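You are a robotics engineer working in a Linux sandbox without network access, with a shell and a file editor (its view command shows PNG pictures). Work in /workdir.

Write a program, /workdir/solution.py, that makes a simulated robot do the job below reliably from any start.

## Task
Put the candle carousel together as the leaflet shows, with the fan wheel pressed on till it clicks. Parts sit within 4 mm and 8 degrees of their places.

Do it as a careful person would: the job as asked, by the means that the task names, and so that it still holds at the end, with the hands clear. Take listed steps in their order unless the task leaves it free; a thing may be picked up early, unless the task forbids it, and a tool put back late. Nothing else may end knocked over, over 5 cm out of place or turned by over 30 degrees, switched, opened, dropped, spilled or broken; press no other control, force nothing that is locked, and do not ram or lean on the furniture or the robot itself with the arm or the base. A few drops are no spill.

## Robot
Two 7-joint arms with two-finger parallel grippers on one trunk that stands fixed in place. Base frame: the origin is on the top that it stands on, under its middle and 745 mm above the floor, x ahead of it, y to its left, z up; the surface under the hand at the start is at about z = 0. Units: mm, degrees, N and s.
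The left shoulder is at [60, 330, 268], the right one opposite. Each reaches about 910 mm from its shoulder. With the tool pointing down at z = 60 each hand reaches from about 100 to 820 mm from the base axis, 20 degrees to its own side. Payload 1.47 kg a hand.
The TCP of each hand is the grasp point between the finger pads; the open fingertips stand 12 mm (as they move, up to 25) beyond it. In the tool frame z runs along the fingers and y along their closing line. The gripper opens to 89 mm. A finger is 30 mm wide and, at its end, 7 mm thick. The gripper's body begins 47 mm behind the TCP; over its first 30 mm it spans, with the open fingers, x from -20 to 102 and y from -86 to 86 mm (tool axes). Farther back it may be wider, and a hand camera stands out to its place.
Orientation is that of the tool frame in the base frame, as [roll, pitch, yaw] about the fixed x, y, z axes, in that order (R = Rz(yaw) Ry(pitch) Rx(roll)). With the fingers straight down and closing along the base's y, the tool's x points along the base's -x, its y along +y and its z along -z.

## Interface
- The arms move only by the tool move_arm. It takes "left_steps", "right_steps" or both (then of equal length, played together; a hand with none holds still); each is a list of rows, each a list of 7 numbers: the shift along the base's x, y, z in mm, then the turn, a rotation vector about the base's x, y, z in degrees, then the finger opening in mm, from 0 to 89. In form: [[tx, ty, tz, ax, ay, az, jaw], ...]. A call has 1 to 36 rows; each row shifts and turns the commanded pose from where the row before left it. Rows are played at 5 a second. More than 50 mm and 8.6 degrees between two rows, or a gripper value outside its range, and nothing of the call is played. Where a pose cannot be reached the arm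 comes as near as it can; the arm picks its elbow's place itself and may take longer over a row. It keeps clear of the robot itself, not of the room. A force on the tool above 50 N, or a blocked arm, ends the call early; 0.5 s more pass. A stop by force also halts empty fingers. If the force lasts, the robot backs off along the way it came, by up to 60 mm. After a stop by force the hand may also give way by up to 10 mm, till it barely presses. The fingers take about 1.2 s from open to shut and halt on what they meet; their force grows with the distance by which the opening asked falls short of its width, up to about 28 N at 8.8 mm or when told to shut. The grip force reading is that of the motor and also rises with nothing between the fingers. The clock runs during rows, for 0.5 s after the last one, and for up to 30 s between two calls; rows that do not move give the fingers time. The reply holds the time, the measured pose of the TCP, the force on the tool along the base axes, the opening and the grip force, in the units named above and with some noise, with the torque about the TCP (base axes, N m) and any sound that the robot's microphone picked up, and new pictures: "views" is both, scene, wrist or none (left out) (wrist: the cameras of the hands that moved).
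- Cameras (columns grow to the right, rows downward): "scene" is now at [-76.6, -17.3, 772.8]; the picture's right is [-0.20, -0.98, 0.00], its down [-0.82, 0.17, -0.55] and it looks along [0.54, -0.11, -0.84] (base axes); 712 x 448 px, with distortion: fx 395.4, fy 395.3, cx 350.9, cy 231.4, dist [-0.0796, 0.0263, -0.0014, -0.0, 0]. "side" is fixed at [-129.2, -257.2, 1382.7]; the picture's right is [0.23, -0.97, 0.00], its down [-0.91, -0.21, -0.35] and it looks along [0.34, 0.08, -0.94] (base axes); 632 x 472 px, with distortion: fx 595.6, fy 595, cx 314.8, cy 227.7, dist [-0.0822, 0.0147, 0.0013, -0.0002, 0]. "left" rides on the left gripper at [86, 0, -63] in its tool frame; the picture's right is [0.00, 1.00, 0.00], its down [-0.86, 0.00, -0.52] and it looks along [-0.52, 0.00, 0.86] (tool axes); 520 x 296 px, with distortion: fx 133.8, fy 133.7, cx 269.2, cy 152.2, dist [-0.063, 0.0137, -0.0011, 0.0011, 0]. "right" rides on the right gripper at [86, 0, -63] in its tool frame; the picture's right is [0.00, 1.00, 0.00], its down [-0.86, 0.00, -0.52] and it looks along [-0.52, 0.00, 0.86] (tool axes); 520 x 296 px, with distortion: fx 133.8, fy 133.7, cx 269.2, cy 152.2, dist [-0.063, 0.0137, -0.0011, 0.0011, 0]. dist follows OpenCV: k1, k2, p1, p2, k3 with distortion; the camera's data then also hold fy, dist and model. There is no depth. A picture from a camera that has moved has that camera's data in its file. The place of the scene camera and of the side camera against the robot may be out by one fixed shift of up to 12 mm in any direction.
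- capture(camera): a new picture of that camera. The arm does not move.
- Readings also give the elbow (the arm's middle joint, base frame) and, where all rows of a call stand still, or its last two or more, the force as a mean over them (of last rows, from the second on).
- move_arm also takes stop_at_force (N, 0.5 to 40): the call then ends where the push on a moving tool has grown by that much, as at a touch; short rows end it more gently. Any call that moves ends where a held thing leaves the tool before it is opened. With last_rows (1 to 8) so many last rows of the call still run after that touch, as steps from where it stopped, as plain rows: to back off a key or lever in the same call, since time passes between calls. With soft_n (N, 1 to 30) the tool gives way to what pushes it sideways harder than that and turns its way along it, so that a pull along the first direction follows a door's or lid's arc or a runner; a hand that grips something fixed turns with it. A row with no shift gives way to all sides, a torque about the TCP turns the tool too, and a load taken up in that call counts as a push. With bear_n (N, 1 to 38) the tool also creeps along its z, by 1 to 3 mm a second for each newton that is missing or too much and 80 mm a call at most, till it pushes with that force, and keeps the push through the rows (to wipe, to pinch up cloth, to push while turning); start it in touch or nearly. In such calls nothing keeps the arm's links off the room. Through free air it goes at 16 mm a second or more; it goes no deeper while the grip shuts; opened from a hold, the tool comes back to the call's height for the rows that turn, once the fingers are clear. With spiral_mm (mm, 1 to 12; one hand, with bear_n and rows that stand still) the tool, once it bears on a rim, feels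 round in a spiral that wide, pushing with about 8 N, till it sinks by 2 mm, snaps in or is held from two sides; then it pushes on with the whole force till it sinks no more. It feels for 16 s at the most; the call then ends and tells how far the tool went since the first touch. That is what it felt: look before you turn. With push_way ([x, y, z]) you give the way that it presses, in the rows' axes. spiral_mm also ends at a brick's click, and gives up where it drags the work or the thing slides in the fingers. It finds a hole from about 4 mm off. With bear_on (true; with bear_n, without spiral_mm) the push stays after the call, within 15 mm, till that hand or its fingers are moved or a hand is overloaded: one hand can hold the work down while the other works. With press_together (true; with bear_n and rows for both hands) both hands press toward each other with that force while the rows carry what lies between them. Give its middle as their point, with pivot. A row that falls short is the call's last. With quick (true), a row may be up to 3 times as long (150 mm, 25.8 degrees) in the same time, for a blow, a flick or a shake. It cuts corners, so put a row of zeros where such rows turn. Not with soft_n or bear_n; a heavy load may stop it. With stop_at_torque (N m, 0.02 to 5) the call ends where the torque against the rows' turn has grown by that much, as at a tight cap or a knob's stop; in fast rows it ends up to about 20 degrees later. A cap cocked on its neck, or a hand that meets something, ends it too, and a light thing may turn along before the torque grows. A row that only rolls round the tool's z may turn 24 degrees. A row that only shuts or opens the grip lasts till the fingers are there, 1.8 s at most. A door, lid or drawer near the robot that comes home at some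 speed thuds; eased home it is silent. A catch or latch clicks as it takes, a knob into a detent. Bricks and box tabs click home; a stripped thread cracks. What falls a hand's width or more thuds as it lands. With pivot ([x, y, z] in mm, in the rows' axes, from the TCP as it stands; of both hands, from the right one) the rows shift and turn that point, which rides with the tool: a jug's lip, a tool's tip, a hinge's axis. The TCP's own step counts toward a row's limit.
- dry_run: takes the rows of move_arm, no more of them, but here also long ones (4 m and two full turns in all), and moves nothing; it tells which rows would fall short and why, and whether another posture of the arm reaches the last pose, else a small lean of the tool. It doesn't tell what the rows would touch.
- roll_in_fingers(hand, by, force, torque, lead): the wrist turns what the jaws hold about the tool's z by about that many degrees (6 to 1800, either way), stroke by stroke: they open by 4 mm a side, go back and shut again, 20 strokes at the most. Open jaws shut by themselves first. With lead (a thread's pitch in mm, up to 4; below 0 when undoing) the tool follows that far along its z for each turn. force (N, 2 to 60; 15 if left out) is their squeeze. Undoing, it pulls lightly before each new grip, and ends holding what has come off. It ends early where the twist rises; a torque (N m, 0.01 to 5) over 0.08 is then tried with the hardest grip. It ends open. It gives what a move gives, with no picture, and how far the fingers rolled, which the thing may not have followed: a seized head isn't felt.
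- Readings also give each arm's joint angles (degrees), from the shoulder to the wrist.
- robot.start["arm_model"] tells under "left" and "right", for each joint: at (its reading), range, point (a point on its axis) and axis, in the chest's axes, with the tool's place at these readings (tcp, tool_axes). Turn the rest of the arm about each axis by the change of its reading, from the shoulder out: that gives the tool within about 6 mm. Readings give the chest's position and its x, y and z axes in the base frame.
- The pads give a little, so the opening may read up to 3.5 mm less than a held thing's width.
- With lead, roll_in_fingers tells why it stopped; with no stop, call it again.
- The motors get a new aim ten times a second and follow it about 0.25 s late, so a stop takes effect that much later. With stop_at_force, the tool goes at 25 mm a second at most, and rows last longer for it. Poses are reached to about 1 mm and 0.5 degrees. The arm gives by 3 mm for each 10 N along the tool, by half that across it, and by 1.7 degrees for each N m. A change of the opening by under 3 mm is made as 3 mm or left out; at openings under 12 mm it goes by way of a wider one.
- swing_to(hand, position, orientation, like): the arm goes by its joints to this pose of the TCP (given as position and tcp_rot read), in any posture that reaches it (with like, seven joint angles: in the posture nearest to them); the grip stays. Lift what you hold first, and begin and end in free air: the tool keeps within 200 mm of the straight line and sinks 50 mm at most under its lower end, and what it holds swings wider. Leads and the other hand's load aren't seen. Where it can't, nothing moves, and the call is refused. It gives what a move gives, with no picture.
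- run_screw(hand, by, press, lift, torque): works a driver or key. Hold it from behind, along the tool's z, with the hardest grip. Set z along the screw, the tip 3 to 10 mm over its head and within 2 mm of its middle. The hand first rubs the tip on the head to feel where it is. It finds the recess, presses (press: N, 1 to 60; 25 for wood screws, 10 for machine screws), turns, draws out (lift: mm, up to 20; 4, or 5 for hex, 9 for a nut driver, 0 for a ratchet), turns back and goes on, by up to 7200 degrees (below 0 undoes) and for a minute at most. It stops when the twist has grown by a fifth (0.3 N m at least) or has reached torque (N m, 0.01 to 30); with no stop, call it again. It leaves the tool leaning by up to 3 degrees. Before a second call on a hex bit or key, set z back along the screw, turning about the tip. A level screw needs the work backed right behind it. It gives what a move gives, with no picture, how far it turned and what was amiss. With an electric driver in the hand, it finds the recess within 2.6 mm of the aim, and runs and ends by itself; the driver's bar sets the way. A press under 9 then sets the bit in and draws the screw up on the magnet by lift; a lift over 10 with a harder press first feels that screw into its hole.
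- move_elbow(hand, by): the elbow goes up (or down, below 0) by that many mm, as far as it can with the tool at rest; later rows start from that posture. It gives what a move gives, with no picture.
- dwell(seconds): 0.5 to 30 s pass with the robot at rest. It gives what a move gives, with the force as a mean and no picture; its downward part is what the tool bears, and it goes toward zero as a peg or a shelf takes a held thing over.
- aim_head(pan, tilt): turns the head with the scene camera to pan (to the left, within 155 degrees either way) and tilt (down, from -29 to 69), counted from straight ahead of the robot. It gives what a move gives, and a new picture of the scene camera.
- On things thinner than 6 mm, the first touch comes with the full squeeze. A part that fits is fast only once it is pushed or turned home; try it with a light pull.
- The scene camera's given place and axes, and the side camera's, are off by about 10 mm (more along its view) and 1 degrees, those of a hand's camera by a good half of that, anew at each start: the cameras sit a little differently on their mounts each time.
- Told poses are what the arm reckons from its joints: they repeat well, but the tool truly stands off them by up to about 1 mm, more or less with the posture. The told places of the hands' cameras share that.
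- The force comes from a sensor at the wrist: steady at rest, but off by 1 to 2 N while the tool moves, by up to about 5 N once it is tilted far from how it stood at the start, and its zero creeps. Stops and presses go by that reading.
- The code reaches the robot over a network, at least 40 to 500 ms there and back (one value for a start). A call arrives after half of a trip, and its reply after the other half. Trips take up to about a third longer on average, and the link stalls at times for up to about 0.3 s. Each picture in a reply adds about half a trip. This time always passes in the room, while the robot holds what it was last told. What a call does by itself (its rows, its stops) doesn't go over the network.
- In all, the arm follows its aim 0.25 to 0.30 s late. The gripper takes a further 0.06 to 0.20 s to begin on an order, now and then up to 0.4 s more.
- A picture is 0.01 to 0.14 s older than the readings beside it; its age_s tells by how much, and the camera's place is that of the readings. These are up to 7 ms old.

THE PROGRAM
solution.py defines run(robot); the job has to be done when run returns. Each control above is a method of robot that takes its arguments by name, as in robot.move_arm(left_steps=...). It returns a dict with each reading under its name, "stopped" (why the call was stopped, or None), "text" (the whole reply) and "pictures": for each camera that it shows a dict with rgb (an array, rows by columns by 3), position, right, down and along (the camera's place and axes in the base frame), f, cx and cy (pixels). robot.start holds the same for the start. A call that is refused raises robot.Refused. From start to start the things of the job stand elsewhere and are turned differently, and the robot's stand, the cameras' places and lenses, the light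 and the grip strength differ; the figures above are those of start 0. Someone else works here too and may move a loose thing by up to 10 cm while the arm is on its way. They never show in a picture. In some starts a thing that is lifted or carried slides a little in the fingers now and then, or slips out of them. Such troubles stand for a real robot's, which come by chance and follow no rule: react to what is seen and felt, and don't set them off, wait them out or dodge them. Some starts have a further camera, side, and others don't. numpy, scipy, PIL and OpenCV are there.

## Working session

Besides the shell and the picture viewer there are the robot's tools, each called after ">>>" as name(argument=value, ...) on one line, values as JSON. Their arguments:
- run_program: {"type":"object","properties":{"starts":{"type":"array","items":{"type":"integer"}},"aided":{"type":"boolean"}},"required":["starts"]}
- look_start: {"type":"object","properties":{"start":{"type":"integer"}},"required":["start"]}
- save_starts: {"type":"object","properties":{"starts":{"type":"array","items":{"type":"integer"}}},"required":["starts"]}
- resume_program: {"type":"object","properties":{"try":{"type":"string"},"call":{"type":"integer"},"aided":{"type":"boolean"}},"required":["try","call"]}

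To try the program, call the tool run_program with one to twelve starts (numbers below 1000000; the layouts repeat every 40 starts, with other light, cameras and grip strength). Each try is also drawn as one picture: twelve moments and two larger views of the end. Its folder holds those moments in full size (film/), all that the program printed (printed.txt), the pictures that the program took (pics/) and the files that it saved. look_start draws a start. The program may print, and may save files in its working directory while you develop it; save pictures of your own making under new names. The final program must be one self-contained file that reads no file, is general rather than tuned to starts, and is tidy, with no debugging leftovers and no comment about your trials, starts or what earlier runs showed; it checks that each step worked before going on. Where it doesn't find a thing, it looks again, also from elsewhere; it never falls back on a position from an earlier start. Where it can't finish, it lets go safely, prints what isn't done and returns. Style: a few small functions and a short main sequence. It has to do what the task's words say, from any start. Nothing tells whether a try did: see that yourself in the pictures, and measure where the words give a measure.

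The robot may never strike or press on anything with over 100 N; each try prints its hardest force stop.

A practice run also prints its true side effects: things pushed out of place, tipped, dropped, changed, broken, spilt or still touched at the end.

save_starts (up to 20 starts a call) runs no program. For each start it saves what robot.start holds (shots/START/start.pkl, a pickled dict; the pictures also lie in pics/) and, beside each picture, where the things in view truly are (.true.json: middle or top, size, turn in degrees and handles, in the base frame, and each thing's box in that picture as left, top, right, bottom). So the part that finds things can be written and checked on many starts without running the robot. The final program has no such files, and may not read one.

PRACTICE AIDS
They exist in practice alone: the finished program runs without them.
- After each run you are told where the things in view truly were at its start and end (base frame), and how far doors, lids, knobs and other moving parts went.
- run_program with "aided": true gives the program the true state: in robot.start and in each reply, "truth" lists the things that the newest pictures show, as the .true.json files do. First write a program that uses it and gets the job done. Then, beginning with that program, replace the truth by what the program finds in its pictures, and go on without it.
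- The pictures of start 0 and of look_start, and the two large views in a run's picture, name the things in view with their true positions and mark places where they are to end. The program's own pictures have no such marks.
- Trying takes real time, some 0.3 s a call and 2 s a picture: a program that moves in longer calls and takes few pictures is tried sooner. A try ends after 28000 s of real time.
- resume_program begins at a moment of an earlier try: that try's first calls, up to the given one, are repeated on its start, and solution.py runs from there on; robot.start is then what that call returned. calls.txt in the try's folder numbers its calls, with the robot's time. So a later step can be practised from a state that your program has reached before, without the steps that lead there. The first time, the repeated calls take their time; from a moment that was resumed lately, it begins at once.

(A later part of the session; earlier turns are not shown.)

```bash
cd /workdir && cat src/p2_vision.py
```

```text
# ---------------------------------------------------------------- pictures

def colour_features(rgb):
    red, green, blue = np.moveaxis(np.log(np.maximum(rgb, 0) + 6), -1, 0)
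    return np.stack([green - red - (blue - red) / 3, blue - red, red], -1)


def colour_shares(rgb, table_colour):
    """How much each pixel looks like each colour. Small dim spots count as dark: they are holes."""
    features = colour_features(rgb) - table_colour
    likely = np.array([(1 + (((features - middle) / spread) ** 2).sum(-1) / 6) ** -4.5 / np.prod(spread)
                       for middle, spread in np.array(list(COLOURS.values()), np.float32)])
    shares = likely / likely.sum(0)
    light = rgb.sum(-1).clip(0) + 10
    around = cv2.morphologyEx(light, cv2.MORPH_CLOSE, cv2.getStructuringElement(cv2.MORPH_ELLIPSE, (17, 17)))
    shares[0] = np.maximum(shares[0], np.clip(2.4 - 3 * light / around, 0, 1))
    return shares


def pick(image, pixels, outside):
    """The image's values at these pixels."""
    x, y = np.moveaxis(np.round(pixels).astype(int), -1, 0)
    inside = (x >= 0) & (y >= 0) & (x < image.shape[1]) & (y < image.shape[0])
    return np.where(inside, image[y * inside, x * inside], outside)


class Picture:
    """A hand camera's picture, freed of distortion, with each pixel's share of each colour."""

    def __init__(self, data, arm):
        self.arm, self.tool, self.width = arm, arm.tool, arm.width
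        self.told = np.eye(4)
        self.told[:3] = np.c_[data['right'], data['down'], data['along'], data['position']]
        self.focus = np.array([data['f'], data.get('fy', data['f'])])
        self.centre = np.array([data['cx'], data['cy']])
        self.size = data['rgb'].shape[1::-1]
        lens = np.r_[np.c_[np.diag(self.focus), self.centre], [[0, 0, 1]]]
        maps = cv2.initUndistortRectifyMap(lens, np.array(data.get('dist', np.zeros(5))), None, lens, self.size, cv2.CV_32FC1)
        self.rgb = cv2.remap(np.ascontiguousarray(data['rgb'], np.uint8), *maps, cv2.INTER_CUBIC, borderMode=cv2.BORDER_REPLICATE)
        if arm.table_colour is None:
            arm.table_colour = self.table_colour()
        shares = (255 * colour_shares(cv2.GaussianBlur(np.float32(self.rgb), (0, 0), .5), arm.table_colour)).astype(np.uint8)
        self.shares = np.array([*shares, *(cv2.dilate(share, np.ones((3, 3))) for share in shares)])

    def table_colour(self):
        """The greenest of the large areas before the robot is the table."""
        pixels, _ = self.project(np.mgrid[100:420:4, -300:300:4, 0:1].reshape(3, -1).T)
        x, y = pixels[pick(self.hand_depths(), pixels, 0) > 1e3].round().astype(int).T
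        features = colour_features(cv2.blur(np.float32(self.rgb), (3, 3))[y, x])
        features = features[abs(features[:, 0] - np.percentile(features[:, 0], 80)) < .04]
        return np.percentile(features, [50, 70, 50], axis=0).diagonal().astype(np.float32)

    def camera(self):
        return self.told @ self.arm.mount_error

    def project(self, points):
        """Pixels and depths of points."""
        seen = local(self.camera(), points)
        return seen[..., :2] / np.maximum(seen[..., 2:], 1) * self.focus + self.centre, seen[..., 2]

    def hand_depths(self):
        depths = np.full(self.size[::-1], 1e4, np.float32)
        for pixels, depth in zip(*self.project(placed(self.tool, box_corners(hand_boxes(self.width))))):
            if depth.min() > 5:
                cv2.fillConvexPoly(depths, cv2.convexHull(pixels.round().astype(np.int32)), 20)
        return cv2.erode(depths, np.ones((3, 3)))

    def edges(self, pixels, normals, colours, reach):
        """How far out along each normal the likeliest edge of that colour lies, and how clear it is."""
        band = 2 + int(reach / 1.5)
        offsets = np.arange(-2 * reach - band - 1, 2 * reach + band + 1.5) / 2
        x, y = np.moveaxis(pixels[:, None] + offsets[:, None] * normals[:, None], -1, 0).astype(np.float32)
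        profile = cv2.remap(np.float32(self.rgb), x, y, cv2.INTER_LINEAR, borderMode=cv2.BORDER_REPLICATE)
        slope = length(np.roll(profile, 1, 1) - np.roll(profile, -1, 1)) / (length(profile).mean(1, keepdims=True) + 40)
        rows = y.clip(0, self.size[1] - 1) + np.float32(colours[:, None] * self.size[1])
        total = cv2.remap(self.shares.reshape(-1, self.size[0]), x, rows, cv2.INTER_LINEAR).cumsum(1) / (255. * band)
        at = np.arange(band + 1, len(offsets) - band - 1)
        inside, outside = total[:, at - 1] - total[:, at - band - 1], total[:, at + band + 1] - total[:, at + 1]
        before, here, after = slope[:, at - 1], slope[:, at], slope[:, at + 1]
        clear = np.tanh(here / .08) * np.sqrt(inside + .01) * (1 - .7 * outside) * (here >= np.maximum(before, after))
        best = np.arange(len(x)), (clear * here ** .25 / (1 + (offsets[at] / reach) ** 2)).argmax(1)
        fine = (after - before)[best] / np.maximum(2 * here - before - after, 1e-4)[best] / 4
        return offsets[at][best[1]] + fine.clip(-.25, .25), clear[best]


class View:
    """A picture with the depth and colour that the known things give each pixel."""

    def __init__(self, picture, things, table=None):
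        self.picture = picture
        nearest = np.full(picture.size[::-1], 8e4, np.float32)
        for thing in things:
            pixels, depth = picture.project(thing.points())
            shown = (depth > 20) & ((pixels > 0) & (pixels < np.array(picture.size) - 1)).all(1)
            codes = np.float32(8 * depth.round() + thing.shape.skin_colours)
            halves = (.8 * thing.shape.spacing * picture.focus[0] / depth + .6).astype(int).clip(1, 8)
            for half in np.unique(halves[shown]):
                layer, these = np.full_like(nearest, 8e4), shown & (halves == half)
                np.minimum.at(layer, tuple(pixels[these].round().astype(int).T[::-1]), codes[these])
                nearest = np.minimum(nearest, cv2.erode(layer, np.ones((2 * half + 1,) * 2)))
        self.depths = np.minimum(nearest // 8 + 5, picture.hand_depths())
        expected = np.where(nearest < 8e4, nearest % 8, TABLE).astype(int)
        plain = (expected != WHITE) & ((nearest < 8e4) | self.sees(table))
        self.usual = np.where(plain, np.take_along_axis(picture.shares, expected[None], 0)[0].clip(64), np.uint8(255))

    def sees(self, table):
        """Which pixels look at the table."""
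        mask = np.full(self.depths.shape, table is None, np.uint8)
        if table is not None:
            pixels, depth = self.picture.project(np.linspace(table, np.roll(table, 1, 0), 60).reshape(-1, 3))
            cv2.fillConvexPoly(mask, cv2.convexHull(pixels[depth > 5].round().astype(np.int32)), 1)
        return mask > 0

    def outline(self, shape, where):
        """Visible points on the shape's colour borders: place, pixel, outward normal and colour."""
        picture = self.picture
        corners = placed(where, shape.corners)
        pixels, depth = picture.project(corners)
        low, high = (limit.reduceat(np.c_[pixels, depth], shape.ends[:-1]) for limit in (np.minimum, np.maximum))
        shown = np.flatnonzero((low[:, 2] > 15) & (low[:, :2] < picture.size).all(1) & (high[:, :2] > 0).all(1))
        if not len(shown):
            return None
        origin = np.maximum(low[shown, :2].min(0) - 3, 0)
        extent = np.minimum(high[shown, :2].max(0) + 3, picture.size) - origin
        canvas = np.full((3 * extent[::-1] + 2).astype(int), -1, np.int8)
        eye = local(where, picture.camera()[None, :3, 3])[0, 2]
        sides = []
        for piece in shown[np.argsort(-abs(shape.heights[shown] - eye), kind='stable')]:
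            drawn = (48 * (pixels[shape.ends[piece]:shape.ends[piece + 1]] - origin)).astype(np.int32)
            hull = cv2.convexHull(drawn, returnPoints=False)[:, 0]
            cv2.fillConvexPoly(canvas, drawn[hull], int(shape.colours[piece]), shift=4)
            hull = hull + shape.ends[piece]
            sides.append(np.c_[hull, np.append(hull[1:], hull[0]), 0 * hull + shape.colours[piece]])
        first, second, colours = np.concatenate(sides).T
        spans = pixels[second] - pixels[first]
        reached = np.append(0, np.cumsum(length(spans)))
        along = np.interp(np.arange(0, reached[-1] - .1, max(1., reached[-1] / 1500)), reached, np.arange(len(reached)))
        side, part = along.astype(int), along[:, None] % 1
        points = corners[first[side]] * (1 - part) + corners[second[side]] * part
        normals, colours = unit(spans[side, ::-1] * [1, -1]), colours[side]
        pixels, depth = picture.project(points)
        inner, outer = (pick(canvas, 3 * (pixels + way * normals - origin), -2) for way in (-.6, .9))
        keep = (inner == colours) & (outer != colours) & (outer != -2) & (pick(self.depths, pixels, 0) > depth)
        keep &= ((pixels > 3) & (pixels < np.array(picture.size) - 4)).all(1)
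        return (points[keep], pixels[keep], normals[keep], colours[keep]) if keep.sum() > 5 else None


def support(views, points, colours):
    """How much better the views agree with things of these colours at these points than with none."""
    logs = np.log(np.arange(25, 281), dtype=np.float32)
    total, weight = 0, 3e-6
    for view in views:
        pixels, depth = view.picture.project(points)
        x, y = (pixels[..., k].round().astype(int).clip(0, view.picture.size[k] - 1) for k in (0, 1))
        seen = (abs(pixels[..., 0] - x) + abs(pixels[..., 1] - y) <= 1) & (depth > 40) & (depth < view.depths[y, x])
        share, usual = view.picture.shares[colours, y, x], view.usual[y, x]
        trust = seen * (1 - np.minimum(share, usual) / 300) / (depth ** 2 + 1)
        total = total + trust * (logs[share] - logs[usual])
        weight = weight + trust
    return total / weight


FREE, UPRIGHT = np.array([30, 30, 30, 30, 30, 30.]), np.array([30, 30, .01, .01, .01, 30])


def fit(shape, where, views, reaches=(4, 3, 3, 2, 2, 1.5), slack=FREE, axes=np.eye(3), calibrate=False, near=None):
    """Fit a shape's outline to the edges in the views. Returns the pose and how well it fits.

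    slack tells how far each shift along the axes, and each turn about them, may stray.
    With calibrate the camera's mount is fitted too. With near, the edges next to that point count most.
    """
    start = where = where @ pose(shape.middle)
    score, arm, frame = 0, views[0].picture.arm, block_diag(axes, axes, np.eye(6))
    for reach in reaches:
        normal = frame * (reach / np.r_[slack, 6, 6, 6, .7, .7, .7]) ** 2 @ frame.T
        pull = normal @ np.r_[step_between(where, start), step_between(arm.mount_error, np.eye(4))]
        merits = []
        for view in views:
            outline = view.outline(shape, where @ pose(-shape.middle))
            if outline is None:
                continue
            points, pixels, normals, colours = outline
            offset, clear = view.picture.edges(pixels, normals, colours, reach)
            camera = view.picture.camera()
            seen = local(camera, points)
            slope = np.c_[normals, -(normals * seen[:, :2]).sum(1) / seen[:, 2]] * view.picture.focus[0] / seen[:, 2:]
            push = slope @ camera[:3, :3].T
            jacobian = np.c_[push, np.radians(np.cross(points - where[:3, 3], push)),
                             -calibrate * np.c_[slope, np.radians(np.cross(seen, slope))]]
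            weight = clear ** 2 / (1 + (offset / (.4 * reach)) ** 2)
            if near is not None:
                spread = 200 + length(points - near) ** 2
                weight *= (spread.min() / spread) ** 2
            normal += jacobian.T @ (jacobian * weight[:, None])
            pull += jacobian.T @ (weight * offset)
            merits.append(clear * np.exp(-offset ** 2 / 1.5))
        if not merits:
            return start @ pose(-shape.middle), 0.
        step = np.linalg.solve(normal, pull)
        where = nudged(where, step[:6])
        if calibrate:
            arm.mount_error = arm.mount_error @ pose(step[6:9], step[9:])
        score = np.concatenate(merits).sum() / (sum(map(len, merits)) + 10)
    return where @ pose(-shape.middle), score


def contrast(views, poses, probes):
    """How well a shape at these poses is filled with its colours, and how little of them is left around it."""
    points, colours = probes
    on, off = np.moveaxis(support(views, placed(poses[:, None], points), colours + [[NEARBY], [0]]), 1, 0)
    return (on - .7 * off.clip(-.6) - .7).mean(1)


def guesses(kind, views, low, high, count):
    """Random poses of a thing, standing, lying or anyhow, that put a point of it where its colour is seen."""
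    shape = SHAPES[kind]
    main = np.bincount(shape.skin_colours).argmax()
    places = CHANCE.uniform(low, high, (min(int(np.prod(np.subtract(high, low)) / 200), 300000), 3))
    places[:, 2] = low[2] + (places[:, 2] - low[2]) * CHANCE.choice([.15, 1], len(places))
    odds = support(views, places, main + NEARBY) - .2
    best = np.argsort(-odds)[:max(50, (odds > .1).sum())]
    _, cells, crowds = np.unique(places[best] // 25, axis=0, return_inverse=True, return_counts=True)
    odds = odds[best].clip(.01) ** 2 / (crowds[cells] + 5)
    places = places[CHANCE.choice(best, count, p=odds / odds.sum())]
    yaw, roll, spin = CHANCE.uniform(-180, 180, (3, count))
    roll = np.choose(np.arange(count) % 4, [0, 90 * np.sign(roll), roll, 0])
    poses = turn('z', yaw / 30) if kind in FURNITURE else turn('z', yaw) @ turn('x', roll) @ turn('z', spin * (kind != 'vane'))
    anchors = CHANCE.choice(shape.skin[shape.skin_colours == main], count)
    return shifted(poses, (places - placed(poses, anchors[:, None])[:, 0]) * [1, 1, kind not in FURNITURE])


def rivals(poses, merit):
    """How many better poses there are next to each."""
    return ((cdist(poses[:, :3, 3], poses[:, :3, 3]) < 20) & (merit > merit[:, None])).sum(1)


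def search(kind, views, low, high):
    """The likeliest distinct poses of a thing inside a box, best first, found by trial and error."""
    shape, fixed = SHAPES[kind], kind in FURNITURE
    probes = shape.probes(300, (15, 15, 0)) if fixed else shape.probes(60, 8)
    poses = guesses(kind, views, low, high, 100 if fixed else 600)
    merit = contrast(views, poses, probes)
    for size in np.geomspace(.3, .05, 48):
        best = np.argsort(.03 * rivals(poses @ pose(shape.middle), merit) - merit)[:max(50, int(.93 * len(merit)))]
        poses, merit = poses[best], merit[best]
        steps = CHANCE.normal(0, size, (len(poses), 6)) * (CHANCE.random((len(poses), 6)) < .5)
        steps *= np.repeat([.6 * shape.radius, 40], 3) * ([1, 1, 0, 0, 0, .3] if fixed else 1)
        tried = nudged(poses @ pose(shape.middle), steps) @ pose(-shape.middle)
        gain = contrast(views, tried, probes) - merit
        poses[gain > 0], merit = tried[gain > 0], merit + gain.clip(0)
    order = np.argsort(-merit)
    return poses[order[rivals(poses[order] @ pose(shape.middle), merit[order]) == 0]]


def examine(kind, where, views):
    """Fit a thing near this pose, trying its lookalikes. Returns the thing, with how sure it is."""
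    shape, fixed = SHAPES[kind], kind in FURNITURE
    views = sorted(views, key=lambda view: length(local(view.picture.camera(), placed(where, shape.middle[None]))[0] * [2, 2, 1]))
    starts = where @ pose(shape.middle) @ LOOKALIKES.get(kind, turn('x', [0, 180])) @ pose(-shape.middle)
    reaches, slack, count = ((14, 9, 6, 4, 3, 2, 1.5), UPRIGHT, 12) if fixed else ((4, 3, 3, 2, 2, 1.5), FREE, 4)
    poses, scores = map(np.array, zip(*(fit(shape, start, views[:count], reaches, slack) for start in starts)))
    sure = scores + contrast(views, poses, shape.probes(300, (15, 15, 0) if fixed else 8)) / 2
    sure += .06 * (poses[:, 2, 2] > .98) + (placed(poses, shape.corners)[..., 2].min(1) + 3).clip(None, 0) / 20
    return Thing(kind, poses[sure.argmax()], sure.max())


def overlap(thing, other):
    """The share of a thing's surface that lies where the other thing is."""
    return (cKDTree(other.points()).query(thing.points(), distance_upper_bound=4)[0] < 4).mean()


def find(kinds, pictures, known, table, low, high):
    """As many of the listed things as the pictures show in a box, the surest first."""
    found, kinds = [], list(kinds)
    for needed in (.65, .45, .25):
        views = [View(picture, known + found, table) for picture in pictures if kinds]
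        offers = [examine(kind, where, views) for kind in dict.fromkeys(kinds)
                  for where in search(kind, views, low, high)[:kinds.count(kind) + 2]]
        for thing in sorted(offers, key=lambda offer: -offer.sure):
            if thing.sure > needed and thing.kind in kinds and all(overlap(thing, other) < .3 for other in known + found if other.kind in KIT):
                found.append(thing)
                kinds.remove(thing.kind)
    return found


def find_table(pictures):
    """The corners of the table top."""
    grid = np.moveaxis(np.mgrid[-100:1000:5, -900:900:5, 0:1][..., 0], 0, -1)
    votes = 0
    for picture in pictures:
        pixels, depth = picture.project(grid)
        votes = votes + (pick(picture.shares[TABLE], pixels, 0) > 170) * (depth > 50)
    mask = cv2.morphologyEx(np.uint8(votes > 1), cv2.MORPH_OPEN, np.ones((5, 5)))
    _, labels, sizes, _ = cv2.connectedComponentsWithStats(mask)
    top = grid[mask * (sizes[labels, 4] > 1000) > 0]
    return np.c_[cv2.boxPoints(cv2.minAreaRect(np.float32(top[:, :2]))), np.zeros(4)]
```

```bash
cd /workdir && cat src/p3_arm.py src/p4_cell.py
```

```text
# ---------------------------------------------------------------- arms

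LINK_RADIUS = 60
BALL = LINK_RADIUS * unit(CHANCE.normal(size=(60, 3)))


class Arm:
    """One arm: its readings, its kinematics and its plain moves."""

    def __init__(self, robot, side):
        self.robot, self.side = robot, side
        self.sign = 1 if side == 'left' else -1
        model = robot.start['arm_model'][side]
        chest = np.eye(4)
        chest[:3] = np.c_[np.transpose(robot.start['chest axes']), robot.start['chest position']]
        self.zero = np.array(model['at'], float)
        self.limits = np.array(model['range'], float).T
        self.pivots = placed(chest, np.array(model['point'], float))
        self.axes = unit(np.array(model['axis'], float) @ chest[:3, :3].T)
        self.flange = np.eye(4)
        self.flange[:3] = np.c_[np.transpose(model['tool_axes']), model['tcp']]
        self.flange = chest @ self.flange
        self.mount_error = np.eye(4)
        self.table_colour = self.wall = self.other = self.held = self.grip = None
        self.jaw, self.clicks = 89., 0
        self.read(robot.start)

    def read(self, reply, aim=np.eye(4)):
        """Take in a reply. The hand's aim is steadier than its reading, so moves start from it where the two agree."""
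        self.tool = pose(reply[self.side + '_position'])
        self.tool[:3, :3] = Rotation.from_euler('xyz', reply[self.side + '_tcp_rot'], degrees=True).as_matrix()
        self.aim = aim if length(step_between(aim, self.tool)) < 1.3 and not reply['stopped'] else self.tool
        self.force = np.array(reply[self.side + '_wrist_force'], float)
        self.width = reply[self.side + '_gripper_width']
        self.joints = np.array(reply[self.side + '_joint angles'], float)
        self.clicks += any(sound in reply['text'].partition('heard')[2] for sound in ('snap', 'click'))
        if self.held:
            self.held.pose = self.tool @ inverse(self.grip.tool)
            if self.width < self.grip.width - 5:
                part, self.held = self.held, None
                part.pose = raised(part.pose, -part.points()[:, 2].min())
                raise Trouble(f'the {part.kind} slipped out')
        return reply

    def hold(self, part, where):
        """Take note that the hand holds a part, which has this pose now."""
        self.held, part.pose = part, where
        self.grip = self.grip._replace(tool=inverse(where) @ self.tool)

    def chain(self, joints):
        """Tool poses, joint places and joint axes for a stack of joint angles."""
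        frame, places, axes = np.tile(np.eye(4), (len(joints), 1, 1)), [], []
        turns = pose(rotvec=(joints - self.zero).T[..., None] * self.axes[:, None])
        for pivot, axis, joint in zip(self.pivots, self.axes, turns):
            places.append(placed(frame, pivot[None])[:, 0])
            axes.append(frame[:, :3, :3] @ axis)
            frame = frame @ shifted(joint, pivot - joint[:, :3, :3] @ pivot)
        return frame @ self.flange, np.stack(places, 1), np.stack(axes, 1)

    def spine(self, joints):
        """Points along the middle of the links, from the elbow to the wrist."""
        tools, places, axes = self.chain(joints)
        elbow, wrist, along = places[:, 3], places[:, 4], axes[:, 4]
        bend = wrist + ((elbow - wrist) * along).sum(1, keepdims=True) * along
        return np.stack([places[:, 2], elbow, *np.linspace(bend, wrist, 9), backed(tools, 235)[:, :3, 3]], 1)

    def hand(self):
        return Thing('hand', self.tool, shape=hand_shape(round(self.width)))

    def body(self, joints=None):
        """Points all over the arm, as it stands with its load or else in the given posture."""
        if joints is None:
            joints, load = self.joints, [thing.points() for thing in (self.hand(), self.held) if thing]
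        else:
            load = [placed(self.chain(joints[None])[0][0], hand_shape(89).skin)]
        spine = self.spine(joints[None])[0]
        spine = np.r_[spine, np.linspace(self.pivots[0], spine[0], 6)]
        return np.concatenate([*(spine[:, None] + BALL), *load])

    def follow(self, goals, joints, rounds=25):
        """Joint angles for the goals, from these on, and how strained each posture is. The elbow shuns the wall."""
        weights = np.array([1, 1, 1, 5, 5, 5, .2])
        for _ in range(rounds):
            tools, places, axes = self.chain(joints)
            beyond = (self.sign * (places[:, 2, 1:2] - self.wall) + LINK_RADIUS + 50).clip(0)
            error = np.c_[step_between(tools, goals), -self.sign * beyond] * weights
            levers = np.radians(np.cross(axes, tools[:, None, :3, 3] - places))
            elbow = np.radians(np.cross(axes, places[:, 2:3] - places))[..., 1] * (np.arange(7) < 2) * (beyond > 0)
            jacobian = np.dstack([levers, axes, elbow]) * weights
            tight = joints - np.clip(joints, self.limits[0] + 25, self.limits[1] - 25)
            stiffness = .2 + (tight / 15) ** 2
            pull = jacobian @ error[..., None] - (stiffness * tight / 3 + .1 * joints * (np.arange(7) == 2))[..., None]
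            change = np.linalg.solve(jacobian @ np.swapaxes(jacobian, 1, 2) + stiffness[..., None] * np.eye(7), pull)[..., 0]
            change *= 25 / np.maximum(25, abs(change).max(1, keepdims=True))
            joints = np.clip(joints + change, self.limits[0] + 6, self.limits[1] - 6)
        strain = (length(tight) + .4 * abs(joints[:, 2]) + np.maximum(0, 20 - abs(joints[:, 5]))
                  + np.maximum(0, abs(joints[:, 4]) - 80) / 4 + abs(joints[:, 6]) / 50)
        return joints, np.where(length(error[:, :6]) < 4, strain, np.inf)

    def reach(self, goals):
        """The least strained elbow-up posture for each goal, and its strain."""
        wrists = goals[:, :3, 3] - 150 * goals[:, :3, 2] - self.pivots[0]
        bearing = np.degrees(np.arctan2(wrists[:, 1], wrists[:, 0]))
        twist = (np.degrees(np.arctan2(goals[:, 0, 1], -goals[:, 1, 1])) - bearing + 180) % 360 - 180
        seeds = np.array([[0, -10, 0, 120, roll, bend, 0] for roll, bend in ((0, 60), (60, 50), (-60, 50), (0, -30))])
        seeds = seeds[:, None] + self.sign * (np.outer(-bearing, np.eye(7)[0]) + np.outer(.9 * twist, np.eye(7)[6]))
        joints, strain = self.follow(np.tile(goals, (4, 1, 1)), seeds.reshape(-1, 7))
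        best = strain.reshape(4, -1).argmin(0) * len(goals) + np.arange(len(goals))
        return joints[best], strain[best]

    def play(self, steps, **options):
        rows = [[*map(float, step), float(self.jaw)] for step in steps]
        reply = self.robot.move_arm(**{self.side + '_steps': rows}, **options)
        return self.read(reply, functools.reduce(nudged, np.array(steps), self.aim))

    def glide(self, goal, pace=35, **options):
        """Move along a straight line. Returns why the move was stopped, if it was."""
        step = step_between(self.aim, goal)
        count = int(max(length(step[:3]) / pace, length(step[3:]) / 8)) + 1
        for first in range(0, count, 36):
            stopped = self.play([step / count] * min(36, count - first), **options)['stopped']
            if stopped:
                return stopped
        return None

    def approach(self, goal):
        """Move slowly to a pose close by that has to be reached."""
        for _ in range(2):
            if not self.glide(goal, pace=12) and apart(self.tool, goal) < 1.3:
                return
        if apart(self.tool, goal) > 2.5:
            raise Trouble(f'the {self.side} hand did not get to its place')

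    def swing(self, joints):
        """Move by the joints, in short stretches so that the way is the planned one."""
        postures = np.linspace(self.joints, joints, int(abs(joints - self.joints)[:6].max() / 50) + 2)[1:]
        for tool, posture in zip(self.chain(postures)[0], postures):
            angles = Rotation.from_matrix((tool @ turn('x', .02))[:3, :3]).as_euler('xyz', degrees=True)
            reply = self.robot.swing_to(hand=self.side, position=tool[:3, 3].tolist(), orientation=angles.tolist(), like=posture.tolist())
            if self.read(reply, tool)['stopped']:
                raise Trouble(reply['stopped'])

    def rest(self, **options):
        return self.play(np.zeros((2, 6)), **options)

    def set_jaw(self, jaw):
        if jaw != self.jaw:
            self.jaw = jaw
            self.play(np.zeros((3, 6)))

    def picture(self):
        return Picture(self.rest(views='wrist')['pictures'][self.side], self)


# ---------------------------------------------------------------- the cell, and moving about in it

class Cell:
    """The two arms and what is known of the things around them."""

    def __init__(self, robot):
        self.robot = robot
        self.arms = left, right = Arm(robot, 'left'), Arm(robot, 'right')
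        left.other, right.other = right, left
        self.fixed, self.built, self.loose = [Thing('robot', np.eye(4))], [], []
        self.table = None
        self.set_walls(670, 490, -660)

    def set_walls(self, far, left, right):
        self.low, self.high = np.array([-900., right, -6]), np.array([far, left, 2000.])
        self.arms[0].wall, self.arms[1].wall = left, right

    def things(self, but=None):
        held = [arm.held for arm in self.arms if arm.held]
        return [thing for thing in self.fixed + self.built + self.loose if thing is not but and thing not in held]

    def middle(self):
        return (self.low[1] + self.high[1]) / 2

    def part(self, kind):
        return next(thing for thing in self.built if thing.kind == kind)

    def holder(self):
        return next((arm for arm in self.arms if arm.held), None)

    def parking(self, arm):
        tool = pose((270, self.middle() + arm.sign * min(430, self.high[1] - self.middle() - 140), 400)) @ pointing_down(0)
        return tool, arm.reach(tool[None])[0][0]

    def room(self, arm, but=None, parked=True, extra=()):
        """The room for an arm, with the other arm parked or else as it stands."""
        other = arm.other.body(self.parking(arm.other)[1] if parked else None)
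        return Room(np.concatenate([other, *extra] + [thing.points() for thing in self.things(but)]), self.low, self.high)

    def views(self, pictures, but=None):
        """The pictures, with all else that is known to be in them."""
        things = self.things(but) + [arm.held for arm in self.arms if arm.held not in (None, but)]
        return [View(picture, things + [picture.arm.other.hand()], self.table) for picture in pictures]


class Room:
    """Points to keep clear of, within walls. Gaps count up to FAR."""
    FAR = 35

    def __init__(self, points, low=-np.inf, high=np.inf):
        self.points, self.low, self.high = points, low, high
        self.tree = cKDTree(points, balanced_tree=False)

    def wall_gap(self, points):
        return np.minimum(points - self.low, self.high - points).min((-1, -2))

    def gap(self, points, radius=0):
        nearest = self.tree.query(points, distance_upper_bound=self.FAR + radius)[0].min(-1)
        return np.minimum(np.minimum(nearest, self.wall_gap(points)) - radius, self.FAR)

    def hand_gap(self, tools, jaw):
        boxes = hand_boxes(jaw)
        corners = placed(tools, box_corners(boxes).reshape(-1, 3))
        gaps = np.minimum(self.wall_gap(corners), self.FAR)
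        points = within(self.points, corners, self.FAR)
        for k in np.flatnonzero(gaps > 0):
            near = within(local(tools[k], points), np.swapaxes(boxes, 1, 2), gaps[k])
            beyond = (abs(near.T[:, None] - boxes.mean(2).T[..., None]) - np.diff(boxes).swapaxes(0, 1) / 2).clip(0)
            gaps[k] = np.sqrt((beyond ** 2).sum(0).min(initial=gaps[k] ** 2))
        return gaps

    def link_gap(self, arm, joints):
        return self.gap(arm.spine(joints), LINK_RADIUS)

    def load_gap(self, arm, tools):
        """The gap of the hand together with what it holds."""
        gaps = self.hand_gap(tools, arm.width)
        if arm.held:
            gaps = np.minimum(gaps, self.gap(placed(tools @ inverse(arm.grip.tool), arm.held.shape.skin[::5])))
        return gaps


def within(points, corners, margin):
    """The points inside the box around some corners."""
    for axis in range(3):
        span = corners[..., axis]
        points = points[(points[:, axis] > span.min() - margin) & (points[:, axis] < span.max() + margin)]
    return points


def lowest(arm, tool):
    """The height of the lowest point of the hand and its load."""
    points = box_corners(hand_boxes(arm.width)).reshape(-1, 3)
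    if arm.held:
        points = np.r_[points, local(arm.grip.tool, arm.held.shape.corners)]
    return placed(tool, points)[:, 2].min()


def routes(cell, arm, goal, joints):
    """Free ways to a goal, the lowest first: a straight rise, a swing and a straight descent."""
    room = cell.room(arm, parked=False)
    ends, postures = np.array([arm.tool, goal]), np.array([arm.joints, joints])
    floors = np.array([lowest(arm, end) for end in ends])
    margins, link_margin = np.minimum(room.load_gap(arm, ends) - 2, 8), min(*room.link_gap(arm, postures) - 8, 10)
    inward = np.c_[[300, cell.middle() + 150 * arm.sign] - ends[:, :2, 3], [0, 0]]
    for level, pull in itertools.product(range(100, 400, 45), (0, .3)):
        tops = shifted(ends, np.outer((level - floors).clip(0), UP) + pull * inward)
        turns, strain = arm.follow(tops, postures, 12)
        swing = np.linspace(*turns, int(max(apart(*tops) / 25, abs(turns[1] - turns[0]).max() / 10)) + 2)
        legs = (np.linspace(end, top, int(apart(end, top) / 12) + 2) for end, top in zip(ends, tops))
        if (np.isfinite(strain).all() and room.link_gap(arm, np.r_[swing, (postures + turns) / 2]).min() > link_margin
                and room.load_gap(arm, arm.chain(swing)[0]).min() > 25
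                and all(room.load_gap(arm, leg).min() > margin for leg, margin in zip(legs, margins))):
            yield tops[0], turns[1]


def travel(cell, arm, goal, joints, detour=True):
    """Bring a hand to a pose without touching anything, by way of its parking place if need be."""
    joints = arm.follow(goal[None], joints[None], 12)[0][0]
    for top, posture in routes(cell, arm, goal, joints):
        try:
            stopped = apart(arm.tool, top) > 3 and arm.glide(top)
            if not stopped:
                arm.swing(posture)
                stopped = apart(arm.tool, goal) > 3 and arm.glide(goal)
        except cell.robot.Refused:
            continue
        if stopped or apart(arm.tool, goal) > 5:
            raise Trouble(f'the {arm.side} hand was held up: {stopped}')
        return
    if not detour:
        raise NoWay(f'no free way for the {arm.side} hand')
    travel(cell, arm, *cell.parking(arm), detour=False)
    travel(cell, arm, goal, joints, detour=False)


def park(cell, arm):
    tool, joints = cell.parking(arm)
    if apart(arm.tool, tool) > 20:
        travel(cell, arm, tool, joints, detour=False)


def unfold(cell, arm):
    """From the start to the parking place, by rows: the wrist unwinds and the elbow comes up."""
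    arm.glide(shifted(arm.tool, (-40, 0, 360 - arm.tool[2, 3])))
    unwound = arm.chain(arm.joints[None] * [1, 1, 1, 1, 1, 1, .2])[0][0]
    arm.glide(shifted(unwound, cell.parking(arm)[0][:3, 3] - unwound[:3, 3]))
    arm.read(cell.robot.move_elbow(hand=arm.side, by=150))


def go(cell, arm, goal, joints=None):
    """Travel to a pose, with the other arm out of the way."""
    park(cell, arm.other)
    travel(cell, arm, goal, arm.reach(goal[None])[0][0] if joints is None else joints)
```

```bash
cd /workdir && cat src/p5_grips.py src/p6_look.py
```

```text
# ---------------------------------------------------------------- steps and grips

def ring(radius, height, angles):
    return turn('z', angles) @ pose((radius, 0, height))


# The leaflet's steps: the part, the part that its seats are reckoned from, those seats, and how deep it goes in.
Step = collections.namedtuple('Step', 'kind parent seats depth')
STEPS = [
    Step('turntable', 'base', ring(0, 4.5, [60]), 13.5),
    Step('fir', 'turntable', ring(FIGURE_RING, DISC_TOP - 8, [240]), 8),
    Step('snowman', 'turntable', ring(FIGURE_RING, DISC_TOP - 8, [0]), 8),
    Step('bell', 'turntable', ring(FIGURE_RING, DISC_TOP - 8, [120]), 8),
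    Step('post', 'base', ring(POST_RING, 4.5, [0, 120, 240]), 13.5),
    Step('crown', 'base', ring(0, 128, [0]), 45.5),
    Step('candle', 'base', ring(CANDLE_RING, 4, [60, 180, 300]), 15),
    Step('wheel', 'crown', ring(0, 50, [30]), 10.5),
    Step('vane', 'wheel', ring(VANE_RING, -10, range(0, 360, 60)), 10),
    Step('finial', 'wheel', ring(0, -9, [0]), 9),
]
SPINNING = 'turntable', 'fir', 'snowman', 'bell', 'wheel', 'vane', 'finial'
FOLDS = {'turntable': 3, 'crown': 3, 'wheel': 6, 'vane': 1}


def symmetries(kind):
    return turn('z', np.arange(0, 360, 360 / FOLDS.get(kind, 24)))


def pinch(point, width, depth, cost=0, roll=0, yaws=(0,), play=200):
    """A place to pinch a part: the width there, how far the tips go past it, and the tilt that costs 1."""
    return [(pose(point, (roll, 0, 0)) @ turn('z', yaw), width, depth, cost, play) for yaw in yaws]


PINCHES = {
    'turntable': pinch((0, 0, 125), 8, 17, yaws=(0, 30, 60, 90), play=20) + pinch((0, 0, 55), 14, 12, 2, yaws=(0, 60)),
    'fir': pinch((0, 0, 31), 21.6, 9) + pinch((0, 0, 44), 16, 9, 1) + pinch((0, 0, 14.5), 26, 9, 1),
    'snowman': pinch((0, 0, 38), 18, 9) + pinch((0, 0, 19), 25, 9, 1),
    'bell': pinch((0, 0, 27), 19, 9) + pinch((0, 0, 10), 26, 9, 1) + pinch((0, 0, 46), 6.6, 6, 2),
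    'post': pinch((0, 0, 106), 18, 11) + pinch((0, 0, 70), 16.4, 9, .5) + pinch((0, 0, 35), 17, 9, 1),
    'crown': (pinch((40, 0, -5), 24, 3, yaws=[180], play=15) + pinch((40, 0, -5), 24, 3, .5, play=15)),
    'candle': pinch((0, 0, 56), 14, 9) + pinch((0, 0, 20), 14, 9, 1),
    'wheel': pinch((0, 0, -7), 60, 7, yaws=[30], play=10) + pinch((0, 0, -20), 24, 4, 1, roll=180, play=20),
    'vane': (pinch((19, 0, 16), 10, 3.5, yaws=[180], play=15) + pinch((19, 0, 16), 10, 3.5, 1.5, play=15)
             + [each for roll, width in ((0, 10), (90, 12), (180, 10), (270, 12)) for each in pinch((46, 0, 16), width, 6, 2, roll, (0, 180), 20)]
             + [each for roll in (-60, 120) for each in pinch((85, 0, 16), 2, -3, 2, roll, (0, 180), 20)]),
    'finial': pinch((0, 0, 32), 17, 8) + pinch((0, 0, 11), 15.6, 8, 1),
}

# A grip: the tool's pose in the part's frame, and how far back the fingers are clear of the part.
Grip = collections.namedtuple('Grip', 'cost tool width standoff')
Choice = collections.namedtuple('Choice', 'cost grip frame joints')
TAKING, LEAVING = 14, 9  # How much wider than a part the fingers open.


@functools.lru_cache(None)
def grips(kind):
    """All the ways to hold a part in which only the pads touch it."""
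    shape, found = SHAPES[kind], []
    room = Room(shape.skin[::2])
    for (frame, width, depth, cost, play), tilt in itertools.product(PINCHES[kind], range(-120, 121, 10)):
        for side, short in itertools.product((0, -5, 5, -10, 10), (0, 2, 4)) if abs(tilt) <= 2 * play else ():
            tool = frame @ pointing_down(0, tilt) @ pose((side, 0, depth - short - tip_reach(width)))
            if room.hand_gap(tool[None], width + TAKING)[0] > 2:
                standoff = 55 - local(tool, shape.corners)[:, 2].min()
                found.append(Grip(cost + (tilt / play) ** 2 + (side / 10) ** 2 + (short / 3.5) ** 2, tool, width, standoff))
    return found


class Station:
    """The poses, of which any will do, in which an arm is to take or leave a part."""

    def __init__(self, arm, room, frames, spare, rise, dislike=lambda tools: 0):
        self.arm, self.room, self.frames, self.spare, self.rise, self.dislike = arm, room, frames, spare, rise, dislike

    def rough(self, grip):
        """The least that each pose can cost: by the tool's tilt, and endless where the hand meets the table."""
        tools = self.frames @ grip.tool
        corners = box_corners(np.r_[hand_boxes(grip.width), hand_boxes(grip.width + self.spare)]).reshape(-1, 3)
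        clear = (tools[:, 2, :3] @ corners.T).min(1) + tools[:, 2, 3] > 1.2
        return np.where(clear, (angle(tools[:, :3, 2], -UP) / 45) ** 2 + self.dislike(tools), np.inf)

    def rate(self, grip):
        """The cost of each pose, with the way in and the way out, and the posture for it."""
        costs, tools = self.rough(grip), self.frames @ grip.tool
        costs[np.argsort(costs)[36:]] = np.inf
        ways = [tools, backed(tools, grip.standoff), raised(tools, self.rise), backed(tools, 18), raised(tools, self.rise / 2)]
        gaps, joints = np.where(np.isfinite(costs), Room.FAR, 0.), np.zeros((len(tools), 7))
        for way, jaw in [(tools, grip.width)] + [(way, grip.width + self.spare) for way in ways]:
            if (free := gaps > 1).any():
                gaps[free] = np.minimum(gaps[free], self.room.hand_gap(way[free], jaw))
        if (free := gaps > 1).any():
            joints[free] = self.arm.reach(tools[free])[0]
            postures, strain = self.arm.follow(np.concatenate([way[free] for way in ways[:3]]), np.tile(joints[free], (3, 1)), 10)
            costs[free] += strain.reshape(3, -1).max(0) / 20
            gaps[free] = np.minimum(gaps[free], self.room.link_gap(self.arm, postures).reshape(3, -1).min(0) - 5)
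        return np.where(gaps > 1, costs + ((8 - gaps).clip(0) / 4) ** 2 + (Room.FAR - gaps) / 100, np.inf), joints

    def best(self, grip):
        costs, joints = self.rate(grip)
        return Choice(costs.min(), grip, self.frames[costs.argmin()], joints[costs.argmin()])


def cheapest(kind, *stations, enough=6):
    """Grips that suit all the stations, the cheapest first, each as its choice at the first station."""
    bounds = np.array([grip.cost + sum(np.min(station.rough(grip)) for station in stations) for grip in grips(kind)])
    found = []
    for index in np.argsort(bounds)[:min(np.isfinite(bounds).sum(), 250)]:
        grip = grips(kind)[index]
        choice = stations[0].best(grip)
        cost = grip.cost + choice.cost
        for station in stations[1:]:
            cost += station.best(grip).cost if np.isfinite(cost) else 0
        found += [choice._replace(cost=cost)] * bool(np.isfinite(cost))
        if len(found) >= enough and min(each.cost for each in found) < bounds[index] + len(found) / enough:
            break
    return sorted(found, key=lambda choice: choice.cost)


class Relay:
    """The ways in which an arm can take a part from the other hand and then seat it."""

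    def __init__(self, cell, arm, step):
        self.turns = symmetries(step.kind)
        self.choices = cheapest(step.kind, seat_station(cell, arm, step), enough=20)

    def rough(self, given):
        tips = [placed(grip.tool, np.array([[0, 0, 15]]))[0] for grip in [given] + [each.grip for each in self.choices[:1]]]
        return max(0, 35 - length(tips[0] - tips[-1])) / 10

    def best(self, given):
        """The best grip beside the given one, with those turns of the part that keep the hands apart."""
        hands = [hand_shape(round(given.width + spare)).skin for spare in (0, LEAVING)]
        room, best = Room(placed(given.tool, np.concatenate(hands))), Choice(np.inf, None, None, None)
        for choice in self.choices:
            if choice.cost < best.cost:
                tools = self.turns @ choice.grip.tool
                gaps = np.min([room.hand_gap(backed(tools, back), choice.grip.width + spare) for back, spare in ((0, 0), (0, TAKING), (25, TAKING))], 0)
                cost = choice.cost + (max(0, 9 - gaps.max()) / 3) ** 2
                if gaps.max() > 2.5 and cost < best.cost:
                    best = choice._replace(cost=cost, frame=self.turns[gaps > max(2.5, min(gaps.max() - 1, 8))])
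        return best


def free_seats(cell, step):
    seats = cell.part(step.parent).pose @ step.seats
    return [seat for seat in seats if not any(thing.kind == step.kind and apart(thing.pose, seat) < 12 for thing in cell.built)]


def seat_station(cell, arm, step, but=None):
    """Where to leave a part. The camera sees most from outside the carousel and from low down."""
    axis = cell.part('base').pose[:2, 3]

    def dislike(tools):
        outside = length(tools[:, :2, 3] + 86 * tools[:, :2, 0] - axis) - length(tools[:, :2, 3] - axis)
        return 1.5 * (tools[:, 2, 0] + .3).clip(0) + (86 - outside) / 400

    frames = np.concatenate([seat @ symmetries(step.kind) for seat in free_seats(cell, step)])
    return Station(arm, cell.room(arm, but), frames, LEAVING, step.depth + HOVER, dislike)


def pick_frames(part):
    """The poses that a part can be taken to have. The fingers roll a vane by a little as they shut."""
    if part.kind == 'vane':
        return part.pose @ pose((0, 0, 16), np.outer([0, -15, 15], [1, 0, 0])) @ pose((0, 0, -16))
    frames = part.pose @ symmetries(part.kind)
    if part.kind == 'crown':
        return np.r_[frames, frames @ pose((0, 0, -10), (180, 0, 0))]
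    return frames if part.kind in FOLDS else frames @ turn('z', np.degrees(np.arctan2(part.pose[2, 1], part.pose[2, 0])))


HOVER, LIFT = 18, 45


def plan_pick(cell, part, step):
    """The arm and the grip for a part: one that also seats it, or else one from which the other hand can take it."""
    arms = [arm for arm in cell.arms if arm.sign * (part.middle()[1] - cell.middle()) > -150]
    sources = [Station(arm, cell.room(arm, part), pick_frames(part), TAKING, LIFT) for arm in arms]
    plans = [(choice.cost, choice, source.arm) for source in sources
             for choice in cheapest(part.kind, source, seat_station(cell, source.arm, step, part))[:3]]
    if min((cost for cost, _, _ in plans), default=np.inf) > 8:
        plans += [(choice.cost + 3, choice, source.arm) for source in sources
                  for choice in cheapest(part.kind, source, Relay(cell, source.arm.other, step), enough=4)[:3]]
    if not plans:
        raise Trouble(f'there is no room to grip the {part.kind}')
    return min(plans, key=lambda plan: plan[0])[1:]


# ---------------------------------------------------------------- looking

def overview(cell, jitter=0):
    """Pictures of the whole table from above."""
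    half = cell.high[1] - cell.middle()
    height = max([250] + [thing.points()[:, 2].max() + 80 for thing in cell.built])
    pictures = []
    for arm in cell.arms:
        for x, y in ((260, .1), (440, .1), (440, .41), (260, .41), (260, .72), (440, .72)):
            tool = pose((x, cell.middle() + arm.sign * y * half, height)) @ pointing_down(-90 * arm.sign)
            try:
                go(cell, arm, nudged(tool, jitter * CHANCE.uniform(-1, 1, 6) * [60, 20, 0, 0, 0, 50]))
                arm.set_jaw(89)
                pictures.append(arm.picture())
            except Trouble as trouble:
                print('A view is left out:', trouble)
    return pictures


def calibrate(cell, arm, base, pictures):
    """Find out how a hand camera truly sits, from close pictures of the base. Returns the base."""
    pictures = [picture for picture in pictures if picture.arm is arm]
    for x, y, z, yaw, tilt in ((0, 0, 105, -100, 0), (0, 0, 105, -40, 0), (0, 0, 105, 50, 0), (-40, 60, 135, -50, 25)):
        above = pose((*base.pose[:2, 3] + [x, arm.sign * y], 230)) @ pointing_down(arm.sign * yaw, tilt)
        go(cell, arm, above)
        arm.glide(raised(above, z - 230), pace=5, stop_at_force=5)
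        pictures.append(arm.picture())
        arm.glide(above)
    views = cell.views(pictures, base)
    where, _ = fit(base.shape, base.pose, views, (16, 12, 8, 6), UPRIGHT / [3, 3, 1, 1, 1, 3000], calibrate=True)
    where = examine('base', where, views).pose
    return Thing('base', *fit(base.shape, where, views, (4, 3, 3, 2, 2, 1.5, 1.5, 1.5), UPRIGHT, calibrate=True))


def find_furniture(cell, kind, pictures):
    views = cell.views(pictures)
    poses = search(kind, views, (100, cell.low[1], 0), (*cell.high[:2], 30))
    return max((examine(kind, where, views) for where in poses[:2]), key=lambda thing: thing.sure)


def find_parts(cell, pictures):
    """Find all the parts that are not yet in their places."""
    kinds = collections.Counter(KIT) - collections.Counter(thing.kind for thing in cell.built)
    low, high = (20, cell.low[1], 0), (*cell.high[:2], 140)
    cell.loose = find(kinds.elements(), pictures, cell.fixed + cell.built, cell.table, low, high)


def survey(cell):
    """Get to know the table, the cameras, the furniture and the parts."""
    for arm in cell.arms:
        unfold(cell, arm)
    for attempt in range(3):
        pictures = overview(cell, jitter=bool(attempt))
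        cell.table = find_table(pictures)
        base = find_furniture(cell, 'base', pictures)
        bases = [calibrate(cell, arm, base, pictures) for arm in cell.arms]
        if min(each.sure for each in bases) > .3 and apart(bases[0].pose, bases[1].pose) < 5:
            break
    else:
        raise Trouble('the base is not found')
    cell.table = find_table(pictures)
    cell.set_walls(*np.sort(cell.table[:, :2], 0)[2], np.sort(cell.table[:, 1])[1])
    cell.built.append(bases[0])
    for kind in ('rack', 'tray', 'leaflet'):
        cell.fixed.append(find_furniture(cell, kind, pictures))
    cell.fixed.append(Thing('stand', cell.fixed[-1].pose))
    find_parts(cell, pictures)


def vantages(arm, room, spots, distance, liked):
    """Poses for a close look at some spots: the tools, their postures, their costs and their directions from there."""
    middle = (spots.min(0) + spots.max(0)) / 2
    yaw, tilt, far = np.array(list(itertools.product(range(0, 360, 20), (liked, liked + 20, liked + 40), (1, 1.35, 1.9)))).T
    tools = pose(middle) @ pointing_down(yaw + CHANCE.uniform(0, 20), tilt) @ pose(np.outer(far * distance, (.276, 0, -.961)) - EYE)
    eyes = placed(tools, EYE[None])
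    rays = spots + unit(eyes - spots) * np.arange(12, 140, 4)[:, None, None, None]
    hidden = (room.tree.query(rays, distance_upper_bound=3)[0] < 3).any(0).mean(1)
    joints, strain = arm.reach(tools)
    free = np.minimum(room.hand_gap(tools, arm.width), room.link_gap(arm, joints)) > 20
    costs = np.where(free, 3 * far + 6 * hidden + (tilt - liked) / 40 + strain / 20, np.inf)
    return tools, joints, costs, unit(eyes[:, 0] - middle)


def visit(cell, arm, tools, joints, costs):
    """Travel to the cheapest of these poses that there is a way to. Returns its number, or None."""
    for best in np.argsort(costs)[:min(5, np.isfinite(costs).sum())]:
        try:
            travel(cell, arm, tools[best], joints[best])
            return best
        except NoWay:
            continue
    return None


def close_ups(cell, part, count=2):
    """Pictures of a part from nearby and from different sides."""
    arm = cell.arms[int(part.middle()[1] < cell.middle())]
    park(cell, arm.other)
    tools, joints, costs, sides = vantages(arm, cell.room(arm), CHANCE.choice(part.points(), 30), 1.2 * part.shape.radius + 105, -30)
    pictures = []
    while len(pictures) < count and (best := visit(cell, arm, tools, joints, costs)) is not None:
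        pictures.append(arm.picture())
        costs = costs + 6 * (1 - angle(sides, sides[best]) / 70).clip(0)
    if not pictures:
        raise Trouble(f'there is no room to look at the {part.kind}')
    return pictures


def watchers(cell, arm, mouth, seated):
    """Bring the other hand's camera beside a seat, out of the way of the work. Returns the arms that see the seat."""
    points = arm.held.points()
    spots = np.r_[CHANCE.choice(points[points[:, 2] < points[:, 2].min() + 45], 24), mouth + CHANCE.normal((0, 0, 3), (3, 3, 0), (12, 3))]
    swept = [placed(tool, hand_shape(round(arm.width + LEAVING)).skin) for tool in (seated, backed(seated, arm.grip.standoff))]
    room = cell.room(arm.other, parked=False, extra=swept)
    tools, joints, costs, sides = vantages(arm.other, room, spots, 150, -60)
    placed_well = visit(cell, arm.other, tools, joints, costs - 4 * abs(sides @ arm.tool[:3, 1])) is not None
    return [arm, arm.other] if placed_well else [arm]


def levelled(part, views):
    """The part set upright, if the views agree with that."""
    if angle(part.pose[:3, 2], UP) < 15:
        upright = nudged(part.pose @ pose(part.shape.middle), np.r_[0, 0, 0, np.degrees(np.cross(part.pose[:3, 2], UP))])
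        where, score = fit(part.shape, upright @ pose(-part.shape.middle), views, (2, 1.5, 1.5), (30, 30, 30, .01, .01, 30))
        if score > fit(part.shape, part.pose, views, (1.5,))[1] - .04:
            part.pose = where
    return part


def look_closer(cell, part):
    """Measure a loose part from close by, or find it round about. Returns None if it is not there."""
    for _ in range(3):
        pictures, aim = close_ups(cell, part), part.middle()
        cell.loose.remove(part)
        views, kinds = cell.views(pictures), wanted(cell, part.kind)
        offers = [examine(kind, part.pose, views) for kind in kinds]
        if max(offer.sure for offer in offers) < .55:
            low, high = np.maximum(aim * (1, 1, 0) - 140, (20, cell.low[1], 0)), np.minimum(aim + (140, 140, 80), cell.high)
            offers += find(kinds, pictures, cell.things(), cell.table, low, high)
        part = max(offers, key=lambda offer: offer.sure)
        if part.sure < .35:
            return None
        cell.loose.append(levelled(part, views))
        if length(part.middle() - aim) < 25:
            return part
    return None


def wanted(cell, kind):
    """This kind, and the one that may be taken for it while that is still loose."""
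    return [kind] + [twin for twin in TWINS if kind in TWINS and twin != kind and all(thing.kind != twin for thing in cell.built)]


def locate(cell, kind):
    """A loose part of this kind, well measured. Looks over the table again if none is where it was."""
    for attempt in range(3):
        if attempt:
            find_parts(cell, overview(cell, jitter=1))
        for part in [thing for each in wanted(cell, kind) for thing in cell.loose if thing.kind == each]:
            part = look_closer(cell, part)
            if part and part.kind == kind:
                return part
    raise Trouble(f'no {kind} is to be seen')


def move_carousel(cell, reference, measured):
    """Shift all that is built with one of its parts, and turn what turns with that part."""
    step = step_between(reference.pose, measured)
    about = pose(reference.pose[:3, 3])
    for thing in cell.built:
        spin = step[5] * ((thing.kind in SPINNING) == (reference.kind in SPINNING))
        thing.pose = shifted(about @ turn('z', spin) @ inverse(about) @ thing.pose, step[:3] * [1, 1, 0])


def track(cell, kind, pictures):
    """Measure where the carousel stands and how it is turned, by one of its parts."""
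    reference = cell.part(kind)
    views = cell.views(pictures, reference)
    spins = np.array([0, -10, 10, -22, 22, -45, 45] if kind in SPINNING else [0])
    fits = [fit(reference.shape, reference.pose @ turn('z', spin), views, (6, 4, 3, 2, 2, 1.5), UPRIGHT / [6, 6, 1, 1, 1, 6]) for spin in spins]
    where, score = fits[np.argmax([score for _, score in fits] - abs(spins) / 2000)]
    if score > .25:
        move_carousel(cell, reference, where)
    elif kind != 'base':
        track(cell, 'base', pictures)
    else:
        centre = reference.pose[:3, 3]
        base = examine('base', search('base', views, centre - (200, 200, 0), centre + (200, 200, 30))[0], views)
        if base.sure > .4:
            choices = base.pose @ turn('z', [0, 120, 240])
            move_carousel(cell, reference, choices[angle(choices[:, :3, 0], reference.pose[:3, 0]).argmin()])


def register(cell, picture, thing, spot):
    """Correct a picture's place, so that it shows a thing round a spot just where the thing is taken to be."""
    where, _ = fit(thing.shape, thing.pose, cell.views([picture], thing), (3, 2, 1.5, 1.5), (2, 2, .01, .01, .01, .01), near=spot)
    picture.told, picture.tool = shifted([picture.told, picture.tool], thing.pose[:3, 3] - where[:3, 3])


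def measure_held(cell, arm, pictures):
    """Measure how the part sits in the fingers. Only a second camera can tell whether it has slid or tipped."""
    part, views, axes = arm.held, cell.views(pictures, arm.held), arm.tool[:3, :3]
    if len(views) == 1:
        fits = [fit(part.shape, part.pose, views, (3, 2, 1.5), (.5, 1, .1, .1, .1, .1), axes)]
    else:
        pad = arm.tool @ pose((0, 0, 15))
        slips = [pad @ turn('y', tip) @ inverse(pad) @ raised(part.pose, -slide) for slide in (0, 8) for tip in (0, -14, 14, -30, 30)]
        fits = [fit(part.shape, slip, views, (5, 4, 3, 2, 2, 1.5), (3, 2, 3, .7, 2, .7), axes) for slip in slips]
    scores = np.array([np.mean([fit(part.shape, where, [view], (1.5,))[1] for view in views]) for where, _ in fits])
    where, score = fits[np.argmax(scores + .05 * (np.arange(len(fits)) == 0))]
    if score > .15:
        arm.hold(part, where)
    return score
```

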